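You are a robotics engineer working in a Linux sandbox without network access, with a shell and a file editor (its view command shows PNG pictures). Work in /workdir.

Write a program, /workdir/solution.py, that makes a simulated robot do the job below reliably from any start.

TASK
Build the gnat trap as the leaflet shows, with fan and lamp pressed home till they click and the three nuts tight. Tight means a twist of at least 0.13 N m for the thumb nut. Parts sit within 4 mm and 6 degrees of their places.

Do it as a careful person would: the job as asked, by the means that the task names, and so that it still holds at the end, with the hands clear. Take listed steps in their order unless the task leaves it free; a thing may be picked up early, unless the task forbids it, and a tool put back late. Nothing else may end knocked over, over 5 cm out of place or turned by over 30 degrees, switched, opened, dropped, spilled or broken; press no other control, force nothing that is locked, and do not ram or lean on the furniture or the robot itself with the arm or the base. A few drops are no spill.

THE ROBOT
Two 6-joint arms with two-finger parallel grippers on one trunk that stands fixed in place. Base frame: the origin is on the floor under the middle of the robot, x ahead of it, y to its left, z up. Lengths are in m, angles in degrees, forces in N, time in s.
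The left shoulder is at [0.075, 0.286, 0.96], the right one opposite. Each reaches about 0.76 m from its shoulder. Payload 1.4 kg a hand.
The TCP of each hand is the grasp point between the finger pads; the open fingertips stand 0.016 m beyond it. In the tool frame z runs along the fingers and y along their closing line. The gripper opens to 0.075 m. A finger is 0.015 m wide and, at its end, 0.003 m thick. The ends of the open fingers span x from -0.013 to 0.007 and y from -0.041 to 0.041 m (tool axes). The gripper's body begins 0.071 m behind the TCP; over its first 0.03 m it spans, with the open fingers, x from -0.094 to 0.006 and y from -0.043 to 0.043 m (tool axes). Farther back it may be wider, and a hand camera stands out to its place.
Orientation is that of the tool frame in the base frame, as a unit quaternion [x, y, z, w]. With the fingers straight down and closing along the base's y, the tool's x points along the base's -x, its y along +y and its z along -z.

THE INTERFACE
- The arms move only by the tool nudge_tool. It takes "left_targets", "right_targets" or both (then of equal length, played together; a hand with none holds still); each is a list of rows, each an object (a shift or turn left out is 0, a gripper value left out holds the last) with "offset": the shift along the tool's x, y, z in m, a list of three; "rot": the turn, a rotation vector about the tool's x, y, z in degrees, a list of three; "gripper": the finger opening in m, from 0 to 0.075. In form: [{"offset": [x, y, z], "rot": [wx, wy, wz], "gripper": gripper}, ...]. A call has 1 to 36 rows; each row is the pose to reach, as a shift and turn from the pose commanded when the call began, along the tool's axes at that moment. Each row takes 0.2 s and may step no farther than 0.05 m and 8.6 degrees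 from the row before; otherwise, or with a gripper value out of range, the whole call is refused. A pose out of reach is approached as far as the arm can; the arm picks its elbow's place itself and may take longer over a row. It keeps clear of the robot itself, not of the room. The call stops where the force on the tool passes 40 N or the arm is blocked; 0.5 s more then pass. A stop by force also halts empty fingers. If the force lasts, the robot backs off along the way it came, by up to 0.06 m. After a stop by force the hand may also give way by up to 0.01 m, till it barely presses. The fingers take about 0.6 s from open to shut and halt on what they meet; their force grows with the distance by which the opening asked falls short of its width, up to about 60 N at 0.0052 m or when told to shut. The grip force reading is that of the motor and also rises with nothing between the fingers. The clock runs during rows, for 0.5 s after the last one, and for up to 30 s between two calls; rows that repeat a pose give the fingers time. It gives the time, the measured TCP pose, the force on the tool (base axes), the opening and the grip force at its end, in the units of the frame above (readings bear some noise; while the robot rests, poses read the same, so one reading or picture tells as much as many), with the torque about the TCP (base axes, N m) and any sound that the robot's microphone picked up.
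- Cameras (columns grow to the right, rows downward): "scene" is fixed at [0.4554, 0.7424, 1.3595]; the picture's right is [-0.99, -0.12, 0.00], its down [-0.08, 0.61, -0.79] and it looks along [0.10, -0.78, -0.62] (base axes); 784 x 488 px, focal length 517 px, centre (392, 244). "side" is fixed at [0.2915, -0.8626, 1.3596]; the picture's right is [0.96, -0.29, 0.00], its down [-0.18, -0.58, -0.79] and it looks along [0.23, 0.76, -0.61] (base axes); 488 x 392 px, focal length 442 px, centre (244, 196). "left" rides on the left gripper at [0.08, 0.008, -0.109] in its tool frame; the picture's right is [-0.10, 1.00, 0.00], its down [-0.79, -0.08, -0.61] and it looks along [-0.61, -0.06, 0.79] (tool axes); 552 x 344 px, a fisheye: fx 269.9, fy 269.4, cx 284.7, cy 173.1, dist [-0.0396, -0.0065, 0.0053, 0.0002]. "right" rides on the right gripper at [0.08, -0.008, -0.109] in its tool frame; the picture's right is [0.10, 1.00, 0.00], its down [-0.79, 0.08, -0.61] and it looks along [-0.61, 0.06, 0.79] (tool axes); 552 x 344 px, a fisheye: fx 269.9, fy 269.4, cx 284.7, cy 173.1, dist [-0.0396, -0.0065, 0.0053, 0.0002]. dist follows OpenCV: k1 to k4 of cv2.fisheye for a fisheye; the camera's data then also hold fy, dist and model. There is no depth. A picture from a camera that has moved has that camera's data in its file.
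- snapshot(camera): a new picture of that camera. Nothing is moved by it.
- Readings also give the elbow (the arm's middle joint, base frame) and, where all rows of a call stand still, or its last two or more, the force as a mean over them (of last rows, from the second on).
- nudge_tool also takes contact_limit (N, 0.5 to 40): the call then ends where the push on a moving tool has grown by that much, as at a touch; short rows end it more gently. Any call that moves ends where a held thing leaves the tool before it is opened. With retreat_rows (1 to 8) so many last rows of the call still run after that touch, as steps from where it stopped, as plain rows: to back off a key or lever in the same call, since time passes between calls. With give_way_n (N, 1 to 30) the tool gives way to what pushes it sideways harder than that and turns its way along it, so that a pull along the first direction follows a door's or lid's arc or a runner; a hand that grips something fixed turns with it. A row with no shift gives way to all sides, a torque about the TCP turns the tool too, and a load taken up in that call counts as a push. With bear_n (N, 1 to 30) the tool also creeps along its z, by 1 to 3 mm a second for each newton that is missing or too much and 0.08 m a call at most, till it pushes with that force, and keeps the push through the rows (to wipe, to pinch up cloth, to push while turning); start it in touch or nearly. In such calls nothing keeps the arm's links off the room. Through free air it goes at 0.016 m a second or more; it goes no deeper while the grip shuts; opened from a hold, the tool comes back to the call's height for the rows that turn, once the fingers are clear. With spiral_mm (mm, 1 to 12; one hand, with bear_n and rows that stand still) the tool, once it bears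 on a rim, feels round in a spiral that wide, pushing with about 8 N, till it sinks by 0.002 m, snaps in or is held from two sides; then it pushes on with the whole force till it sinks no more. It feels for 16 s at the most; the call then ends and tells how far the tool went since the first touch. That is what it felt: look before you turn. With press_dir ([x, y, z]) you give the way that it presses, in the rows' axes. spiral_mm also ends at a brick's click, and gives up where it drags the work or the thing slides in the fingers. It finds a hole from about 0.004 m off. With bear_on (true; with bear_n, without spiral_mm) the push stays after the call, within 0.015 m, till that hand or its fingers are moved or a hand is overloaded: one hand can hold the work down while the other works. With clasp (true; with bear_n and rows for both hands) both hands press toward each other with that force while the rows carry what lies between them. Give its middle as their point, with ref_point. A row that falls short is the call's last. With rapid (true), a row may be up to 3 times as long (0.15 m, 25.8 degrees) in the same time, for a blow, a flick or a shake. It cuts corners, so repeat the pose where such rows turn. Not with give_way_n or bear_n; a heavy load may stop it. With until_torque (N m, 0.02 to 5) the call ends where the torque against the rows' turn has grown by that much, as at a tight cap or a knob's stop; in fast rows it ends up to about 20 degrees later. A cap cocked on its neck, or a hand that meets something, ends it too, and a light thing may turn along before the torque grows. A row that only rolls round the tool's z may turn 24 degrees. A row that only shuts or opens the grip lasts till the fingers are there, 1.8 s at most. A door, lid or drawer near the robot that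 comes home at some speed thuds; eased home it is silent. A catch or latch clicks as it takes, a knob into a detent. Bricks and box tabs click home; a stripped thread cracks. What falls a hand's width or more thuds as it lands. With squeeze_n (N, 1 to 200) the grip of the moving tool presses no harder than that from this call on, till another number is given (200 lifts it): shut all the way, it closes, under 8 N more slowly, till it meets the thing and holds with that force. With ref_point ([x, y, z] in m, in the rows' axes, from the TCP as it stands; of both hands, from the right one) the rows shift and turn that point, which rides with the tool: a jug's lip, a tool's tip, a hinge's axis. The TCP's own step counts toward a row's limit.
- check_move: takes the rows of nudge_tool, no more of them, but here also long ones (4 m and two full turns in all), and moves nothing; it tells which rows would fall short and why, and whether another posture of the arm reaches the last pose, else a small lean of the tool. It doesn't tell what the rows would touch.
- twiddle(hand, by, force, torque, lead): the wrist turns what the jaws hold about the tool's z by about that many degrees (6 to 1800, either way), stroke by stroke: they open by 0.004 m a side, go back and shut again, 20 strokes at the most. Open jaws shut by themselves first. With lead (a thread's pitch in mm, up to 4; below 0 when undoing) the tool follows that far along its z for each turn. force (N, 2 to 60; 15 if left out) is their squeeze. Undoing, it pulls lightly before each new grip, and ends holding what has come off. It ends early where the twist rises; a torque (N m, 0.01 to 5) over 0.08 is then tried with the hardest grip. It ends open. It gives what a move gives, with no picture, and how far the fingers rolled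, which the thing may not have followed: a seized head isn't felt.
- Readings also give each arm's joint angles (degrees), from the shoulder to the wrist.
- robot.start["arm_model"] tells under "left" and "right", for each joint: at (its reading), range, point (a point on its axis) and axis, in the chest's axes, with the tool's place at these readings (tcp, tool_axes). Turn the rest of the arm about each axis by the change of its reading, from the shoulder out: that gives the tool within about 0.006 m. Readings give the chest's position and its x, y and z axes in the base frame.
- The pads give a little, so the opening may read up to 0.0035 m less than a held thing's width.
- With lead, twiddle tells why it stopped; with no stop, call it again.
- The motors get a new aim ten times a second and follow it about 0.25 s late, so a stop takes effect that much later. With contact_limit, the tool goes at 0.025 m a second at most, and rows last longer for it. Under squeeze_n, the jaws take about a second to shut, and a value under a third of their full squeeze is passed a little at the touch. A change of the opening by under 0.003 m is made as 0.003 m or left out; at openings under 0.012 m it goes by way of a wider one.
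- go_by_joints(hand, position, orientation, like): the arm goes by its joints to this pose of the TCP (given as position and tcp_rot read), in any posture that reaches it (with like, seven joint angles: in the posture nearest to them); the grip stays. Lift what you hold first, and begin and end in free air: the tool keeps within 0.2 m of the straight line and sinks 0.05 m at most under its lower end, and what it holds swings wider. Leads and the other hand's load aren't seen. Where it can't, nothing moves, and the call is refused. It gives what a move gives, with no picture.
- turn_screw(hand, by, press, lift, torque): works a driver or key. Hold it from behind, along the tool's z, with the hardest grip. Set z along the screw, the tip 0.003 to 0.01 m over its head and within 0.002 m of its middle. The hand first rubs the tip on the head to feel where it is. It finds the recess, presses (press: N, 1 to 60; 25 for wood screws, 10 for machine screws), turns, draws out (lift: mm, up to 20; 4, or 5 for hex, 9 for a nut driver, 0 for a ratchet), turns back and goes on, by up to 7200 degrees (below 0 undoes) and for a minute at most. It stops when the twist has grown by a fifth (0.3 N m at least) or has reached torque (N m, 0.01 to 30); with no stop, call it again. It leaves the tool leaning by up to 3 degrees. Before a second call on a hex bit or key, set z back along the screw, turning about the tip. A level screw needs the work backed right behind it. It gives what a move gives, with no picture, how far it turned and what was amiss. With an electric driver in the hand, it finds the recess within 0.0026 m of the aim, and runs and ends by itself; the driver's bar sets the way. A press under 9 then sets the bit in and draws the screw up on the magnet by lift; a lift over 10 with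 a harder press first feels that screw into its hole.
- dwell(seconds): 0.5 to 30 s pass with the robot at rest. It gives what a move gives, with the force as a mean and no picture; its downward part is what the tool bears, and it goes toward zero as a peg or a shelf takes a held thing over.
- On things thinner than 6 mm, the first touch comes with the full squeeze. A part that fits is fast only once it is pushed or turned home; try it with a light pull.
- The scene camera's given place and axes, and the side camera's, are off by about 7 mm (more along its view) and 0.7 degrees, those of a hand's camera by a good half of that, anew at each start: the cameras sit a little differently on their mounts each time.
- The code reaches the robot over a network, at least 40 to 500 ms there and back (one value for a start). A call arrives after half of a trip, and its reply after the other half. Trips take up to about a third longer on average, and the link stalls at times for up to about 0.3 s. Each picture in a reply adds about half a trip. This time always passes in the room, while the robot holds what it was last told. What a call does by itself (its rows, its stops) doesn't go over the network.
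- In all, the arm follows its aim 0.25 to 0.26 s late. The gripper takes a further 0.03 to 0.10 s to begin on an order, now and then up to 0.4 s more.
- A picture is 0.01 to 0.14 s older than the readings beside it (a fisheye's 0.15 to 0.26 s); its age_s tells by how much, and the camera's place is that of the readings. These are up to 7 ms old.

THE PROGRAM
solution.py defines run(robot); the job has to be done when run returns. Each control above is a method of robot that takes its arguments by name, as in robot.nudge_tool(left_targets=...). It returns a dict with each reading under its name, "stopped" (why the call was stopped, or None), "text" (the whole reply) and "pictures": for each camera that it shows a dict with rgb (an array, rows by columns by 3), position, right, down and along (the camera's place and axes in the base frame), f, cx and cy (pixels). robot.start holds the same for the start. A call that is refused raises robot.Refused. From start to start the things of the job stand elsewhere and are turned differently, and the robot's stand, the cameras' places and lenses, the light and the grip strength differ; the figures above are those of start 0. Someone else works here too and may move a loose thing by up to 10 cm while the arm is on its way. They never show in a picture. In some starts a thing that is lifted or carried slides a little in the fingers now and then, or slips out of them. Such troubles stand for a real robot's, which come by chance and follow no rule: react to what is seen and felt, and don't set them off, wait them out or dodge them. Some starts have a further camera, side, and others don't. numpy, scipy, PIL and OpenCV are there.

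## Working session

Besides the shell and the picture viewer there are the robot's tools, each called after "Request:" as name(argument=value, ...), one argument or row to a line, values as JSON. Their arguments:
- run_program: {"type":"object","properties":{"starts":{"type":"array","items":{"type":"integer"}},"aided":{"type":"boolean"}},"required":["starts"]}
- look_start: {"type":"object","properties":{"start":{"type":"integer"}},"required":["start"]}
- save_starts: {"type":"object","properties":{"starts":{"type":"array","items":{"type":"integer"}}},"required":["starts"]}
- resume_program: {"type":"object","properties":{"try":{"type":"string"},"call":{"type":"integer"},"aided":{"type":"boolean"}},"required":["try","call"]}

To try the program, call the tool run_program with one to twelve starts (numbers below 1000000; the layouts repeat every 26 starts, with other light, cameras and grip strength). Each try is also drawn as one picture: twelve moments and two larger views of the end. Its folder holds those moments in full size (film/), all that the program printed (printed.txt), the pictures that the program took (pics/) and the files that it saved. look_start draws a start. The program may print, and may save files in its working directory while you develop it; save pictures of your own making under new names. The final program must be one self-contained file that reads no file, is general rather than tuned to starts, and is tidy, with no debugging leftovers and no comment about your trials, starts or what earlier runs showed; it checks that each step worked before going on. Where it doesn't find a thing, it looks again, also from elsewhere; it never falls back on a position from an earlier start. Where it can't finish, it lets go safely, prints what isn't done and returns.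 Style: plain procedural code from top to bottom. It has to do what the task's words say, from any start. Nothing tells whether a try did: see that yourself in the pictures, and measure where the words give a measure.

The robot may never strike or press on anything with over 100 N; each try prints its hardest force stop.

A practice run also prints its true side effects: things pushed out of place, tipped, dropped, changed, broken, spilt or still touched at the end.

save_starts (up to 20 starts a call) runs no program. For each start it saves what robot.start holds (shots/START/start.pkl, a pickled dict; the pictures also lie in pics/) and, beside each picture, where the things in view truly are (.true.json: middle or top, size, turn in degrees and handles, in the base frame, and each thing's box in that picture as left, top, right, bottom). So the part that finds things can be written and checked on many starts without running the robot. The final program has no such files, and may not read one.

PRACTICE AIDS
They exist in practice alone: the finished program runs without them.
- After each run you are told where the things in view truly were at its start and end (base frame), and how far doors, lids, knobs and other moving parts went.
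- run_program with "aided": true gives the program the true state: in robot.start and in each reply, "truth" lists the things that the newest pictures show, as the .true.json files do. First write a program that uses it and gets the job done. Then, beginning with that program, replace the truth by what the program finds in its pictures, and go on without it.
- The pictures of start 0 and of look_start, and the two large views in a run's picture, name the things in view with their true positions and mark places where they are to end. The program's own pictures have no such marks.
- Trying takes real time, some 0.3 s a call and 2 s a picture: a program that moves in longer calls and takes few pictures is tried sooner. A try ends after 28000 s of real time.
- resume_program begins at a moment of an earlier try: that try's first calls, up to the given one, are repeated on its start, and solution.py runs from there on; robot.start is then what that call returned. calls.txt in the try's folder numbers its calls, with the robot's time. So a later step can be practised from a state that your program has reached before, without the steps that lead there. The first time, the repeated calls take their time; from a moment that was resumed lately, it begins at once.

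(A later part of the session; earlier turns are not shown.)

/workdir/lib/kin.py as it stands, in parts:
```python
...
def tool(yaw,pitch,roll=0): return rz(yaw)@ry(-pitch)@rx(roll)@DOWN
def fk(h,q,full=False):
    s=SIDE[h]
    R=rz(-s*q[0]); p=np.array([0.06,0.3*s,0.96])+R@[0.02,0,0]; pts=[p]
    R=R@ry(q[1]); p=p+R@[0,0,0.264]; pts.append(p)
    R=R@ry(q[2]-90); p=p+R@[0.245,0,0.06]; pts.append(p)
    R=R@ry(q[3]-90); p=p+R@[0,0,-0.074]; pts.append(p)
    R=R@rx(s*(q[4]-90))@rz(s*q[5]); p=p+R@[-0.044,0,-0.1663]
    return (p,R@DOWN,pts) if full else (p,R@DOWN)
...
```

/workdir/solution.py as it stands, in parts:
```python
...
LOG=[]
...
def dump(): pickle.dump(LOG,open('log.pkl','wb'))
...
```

```bash
cd /workdir; cat > src/a_arm.py <<'E'
"""Builds the gnat trap as its leaflet shows.

Lengths are in mm and angles in degrees. The world frame is the robot's base frame with z
counted from the table top; a pose is a 4 x 4 matrix.
"""
import math

import cv2
import numpy as np
from numpy.linalg import inv, norm
from scipy.spatial import ConvexHull
from scipy.spatial.transform import Rotation

# ------------------------------------------------------------------------------- geometry

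X, Y, Z = range(3)


def shift(*offset):
    pose = np.eye(4)
    pose[:3, 3] = np.hstack(offset)
    return pose


def spin(axis, angle):
    pose = np.eye(4)
    i, j = (axis + 1) % 3, (axis + 2) % 3
    pose[i, i] = pose[j, j] = math.cos(math.radians(angle))
    pose[j, i] = math.sin(math.radians(angle))
    pose[i, j] = -pose[j, i]
    return pose


def screw(step):
    """The pose for a shift and a rotation vector, given as six numbers."""
    pose = shift(step[:3])
    pose[:3, :3] = cv2.Rodrigues(np.radians(step[3:]))[0]
    return pose


def unscrew(pose):
    return np.r_[pose[:3, 3], Rotation.from_matrix(pose[:3, :3]).as_rotvec(degrees=True)]


def apply(pose, points):
    return np.asarray(points) @ pose[:3, :3].T + pose[:3, 3]


def unit(vectors):
    return vectors / (norm(vectors, axis=-1, keepdims=True) + 1e-12)


def bearing(vector):
    return math.degrees(math.atan2(vector[1], vector[0]))


def pointing(heading, pitch, roll=0):
    """Tool axes with the fingers raised by pitch from straight down, toward the heading."""
    return spin(Z, heading) @ spin(Y, -pitch) @ spin(X, roll) @ spin(Y, 180)


def between(start, end, step=20, turn=5):
    """Poses along the straight way from start to end, without the start."""
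    way = unscrew(inv(start) @ end)
    count = max(1, math.ceil(max(norm(way[:3]) / step, norm(way[3:]) / turn)))
    return [start @ screw(way * (i + 1) / count) for i in range(count)]


# ------------------------------------------------------------------------------- the arms

TABLE = 720
SIDE = {'left': 1, 'right': -1}
OTHER = {'left': 'right', 'right': 'left'}
SHOULDER = {hand: np.array([60, 300 * side, 960 - TABLE]) for hand, side in SIDE.items()}
LINKS = np.array([[20, 0, 0], [0, 0, 264], [245, 0, 60], [0, 0, -74], [-44, 0, -166.3]])
LOWEST = np.array([-148, -88, 14, -88, 2, -118])
HIGHEST = np.array([173, 118, 175, 88, 178, 118])


def chain(hand, q, stretch=(0, 0, 0)):
    """Poses of the shoulder, elbow, wrist pitch joint, wrist centre and tool."""
    side = SIDE[hand]
    turns = [spin(Z, -side * q[0]), spin(Y, q[1]), spin(Y, q[2] - 90), spin(Y, q[3] - 90),
             spin(X, side * (q[4] - 90)) @ spin(Z, side * q[5])]
    poses = [shift(SHOULDER[hand])]
    for turn, link, more in zip(turns, LINKS, (0, *stretch, 0)):
        poses.append(poses[-1] @ turn @ shift(link * (1 + more)))
    return poses[1:-1] + [poses[-1] @ spin(Y, 180)]


def joints_for(hand, pose):
    """Joint angles for a tool pose; the elbow's is negative where the pose is too far."""
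    side = SIDE[hand]
    wrist = apply(pose, [44, 0, -166.3] * np.array([-1, 1, 1])) - SHOULDER[hand]
    swing = bearing(wrist)
    axes = spin(Z, -swing) @ pose @ spin(Y, 180)
    tilt = math.atan2(axes[0, 2], axes[2, 2])
    out = math.hypot(*wrist[:2]) - 20 + 74 * math.sin(tilt)
    up = wrist[2] + 74 * math.cos(tilt)
    span, upper, fore = math.hypot(out, up), 264, math.hypot(245, 60)
    bend = math.acos(max(-1, min(1, (span ** 2 - upper ** 2 - fore ** 2) / (2 * upper * fore))))
    lean = math.atan2(out, up) - math.atan2(fore * math.sin(bend), upper + fore * math.cos(bend))
    elbow = bend + math.atan2(60, 245) - max(0, span - upper - fore) / 100
    return np.degrees([-side * math.radians(swing), lean, elbow, tilt + math.pi - lean - elbow,
                       math.pi / 2 - side * math.asin(max(-1, min(1, axes[1, 2]))),
                       side * math.atan2(axes[1, 0], axes[1, 1])])


def slack(q):
    """Degrees left to the nearest joint limit; the elbow counts a third."""
    return min(((q - LOWEST) / [1, 1, 3, 1, 1, 1]).min(), (HIGHEST - q).min())


E
sed -i 's/wrist = apply(pose, \[44, 0, -166.3\] \* np.array(\[-1, 1, 1\])) - SHOULDER\[hand\]/wrist = apply(pose, LINKS[4]) - SHOULDER[hand]/' src/a_arm.py
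cat > tmp/t.py <<'E'
import sys;sys.path.insert(0,'lib')
import kin
exec(open('src/a_arm.py').read())
for h in SIDE:
    q=np.array([20,30,70,50,70,40.]);p,R=kin.fk(h,q);T=chain(h,q)[-1]
    print(T[:3,3]-(p*1e3-[0,0,720]),abs(T[:3,:3]-R).max(),joints_for(h,T))
print(abs(pointing(20,30,10)[:3,:3]-kin.tool(20,30,10)).max())
SURVEY=[(300,250,270,0,0,0),(290,460,240,10,0,0),(420,500,240,-40,10,0),(530,420,240,20,25,0),(560,220,240,-25,30,0),(450,250,240,45,10,0),(450,90,250,-10,20,-20),(330,80,240,-60,-5,0),(260,170,300,-10,15,20)]
for h,s in SIDE.items():
  for x,y,z,a,b,c in SURVEY:
    q=joints_for(h,shift(x,s*y,z)@pointing(s*a,b,s*c));print(q.round(),slack(q))
E
python3 tmp/t.py
```

```text
[-5.68434189e-14  3.55271368e-14  1.13686838e-13] 1.1102230246251565e-16 [20. 30. 70. 50. 70. 40.]
[-5.68434189e-14 -3.55271368e-14  1.13686838e-13] 1.1102230246251565e-16 [20. 30. 70. 50. 70. 40.]
1.1102230246251565e-16
[10.  4. 99. 78. 90. 10.] 10.216284519109053
[-32.  11.  97.  72.  90. -22.] 16.10083513748475
[-27.  32.  67.  77.  81. -67.] 10.671311328763892
[-14.  35.  64.  56.  93.   5.] 16.595551900907896
[  8.  36.  64.  51.  81. -15.] 16.509164753329937
[ 6. 28. 74. 72. 98. 50.] 15.678087874390059
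[21. 26. 77. 53. 74. 11.] 21.15075825804759
[ 42.  31.  70.  83.  92. -18.] 4.689865995568383
[ 44.  -1.  97.  83. 115.  37.] 4.989035545989253
[10.  4. 99. 78. 90. 10.] 10.216284519109053
[-32.  11.  97.  72.  90. -22.] 16.10083513748475
[-27.  32.  67.  77.  81. -67.] 10.671311328763892
[-14.  35.  64.  56.  93.   5.] 16.595551900907896
[  8.  36.  64.  51.  81. -15.] 16.509164753329937
[ 6. 28. 74. 72. 98. 50.] 15.678087874390059
[21. 26. 77. 53. 74. 11.] 21.15075825804759
[ 42.  31.  70.  83.  92. -18.] 4.689865995568383
[ 44.  -1.  97.  83. 115.  37.] 4.989035545989253
```

```bash
cd /workdir; cat > tmp/e.py <<'E'
import pickle
NOW={};AIM={};LOG=[]
def read_pose(hand):
    pose=shift(np.multiply(NOW[hand+'_position'],1000)-[0,0,TABLE]);pose[:3,:3]=Rotation.from_quat(NOW[hand+'_tcp_rot']).as_matrix();return pose
def play(robot,hand,poses,**k):
    for i in range(0,len(poses),36):
        rows=[unscrew(inv(AIM[hand])@p) for p in poses[i:i+36]]
        r=robot.nudge_tool(**{hand+'_targets':[dict(offset=(w[:3]/1000).tolist(),rot=w[3:].tolist()) for w in rows]},**k)
        NOW.update(r);AIM[hand]=poses[i:i+36][-1]
        if r['stopped'] or 'reach' in r['text']: print('!!',r['text']);AIM[hand]=read_pose(hand);return
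def glide(robot,hand,pose):
    a,b=joints_for(hand,AIM[hand]),joints_for(hand,pose)
    n=2
    while True:
        P=[chain(hand,a+(b-a)*(1-math.cos(math.pi*i/n))/2)[-1] for i in range(n+1)]
        W=np.array([unscrew(inv(p)@q) for p,q in zip(P,P[1:])])
        if norm(W[:,:3],axis=1).max()<45 and norm(W[:,3:],axis=1).max()<8: break
        n+=1
    play(robot,hand,P[1:]+P[-1:]*2)
def snap(robot,hand,tag=''):
    r=robot.snapshot(camera=hand)
    LOG.append(dict(tag=tag,h=hand,pic=r['pictures'][hand],truth=r.get('truth'),read={k:v for k,v in NOW.items() if k not in('pictures','truth','text')},aim=AIM[hand]))
SURVEY=[(290,460,240,10,0,0),(420,500,240,-40,10,0),(530,420,240,20,25,0),(560,220,240,-25,30,0),(450,250,240,45,10,0),(450,90,250,-10,20,-20),(330,80,240,-60,-5,0),(260,170,300,-10,15,20),(300,300,260,-50,0,0)]
def park(robot,hand): glide(robot,hand,shift(240,450*SIDE[hand],280)@pointing(30*SIDE[hand],0))
def run(robot):
    import time
    t0=time.time()
    NOW.update(robot.start)
    for h in SIDE: AIM[h]=read_pose(h)
    for h in SIDE: park(robot,h)
    for h,s in SIDE.items():
        for x,y,z,a,b,c in SURVEY:
            glide(robot,h,shift(x,s*y,z)@pointing(s*a,b,s*c));snap(robot,h)
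            print(h,unscrew(inv(AIM[h])@read_pose(h)).round(1),NOW['time'],round(time.time()-t0,1))
        park(robot,h)
    pickle.dump((LOG,robot.start.get('truth')),open('log.pkl','wb'))
E
cat src/a_arm.py tmp/e.py > solution.py
```

```text
(no output)
```

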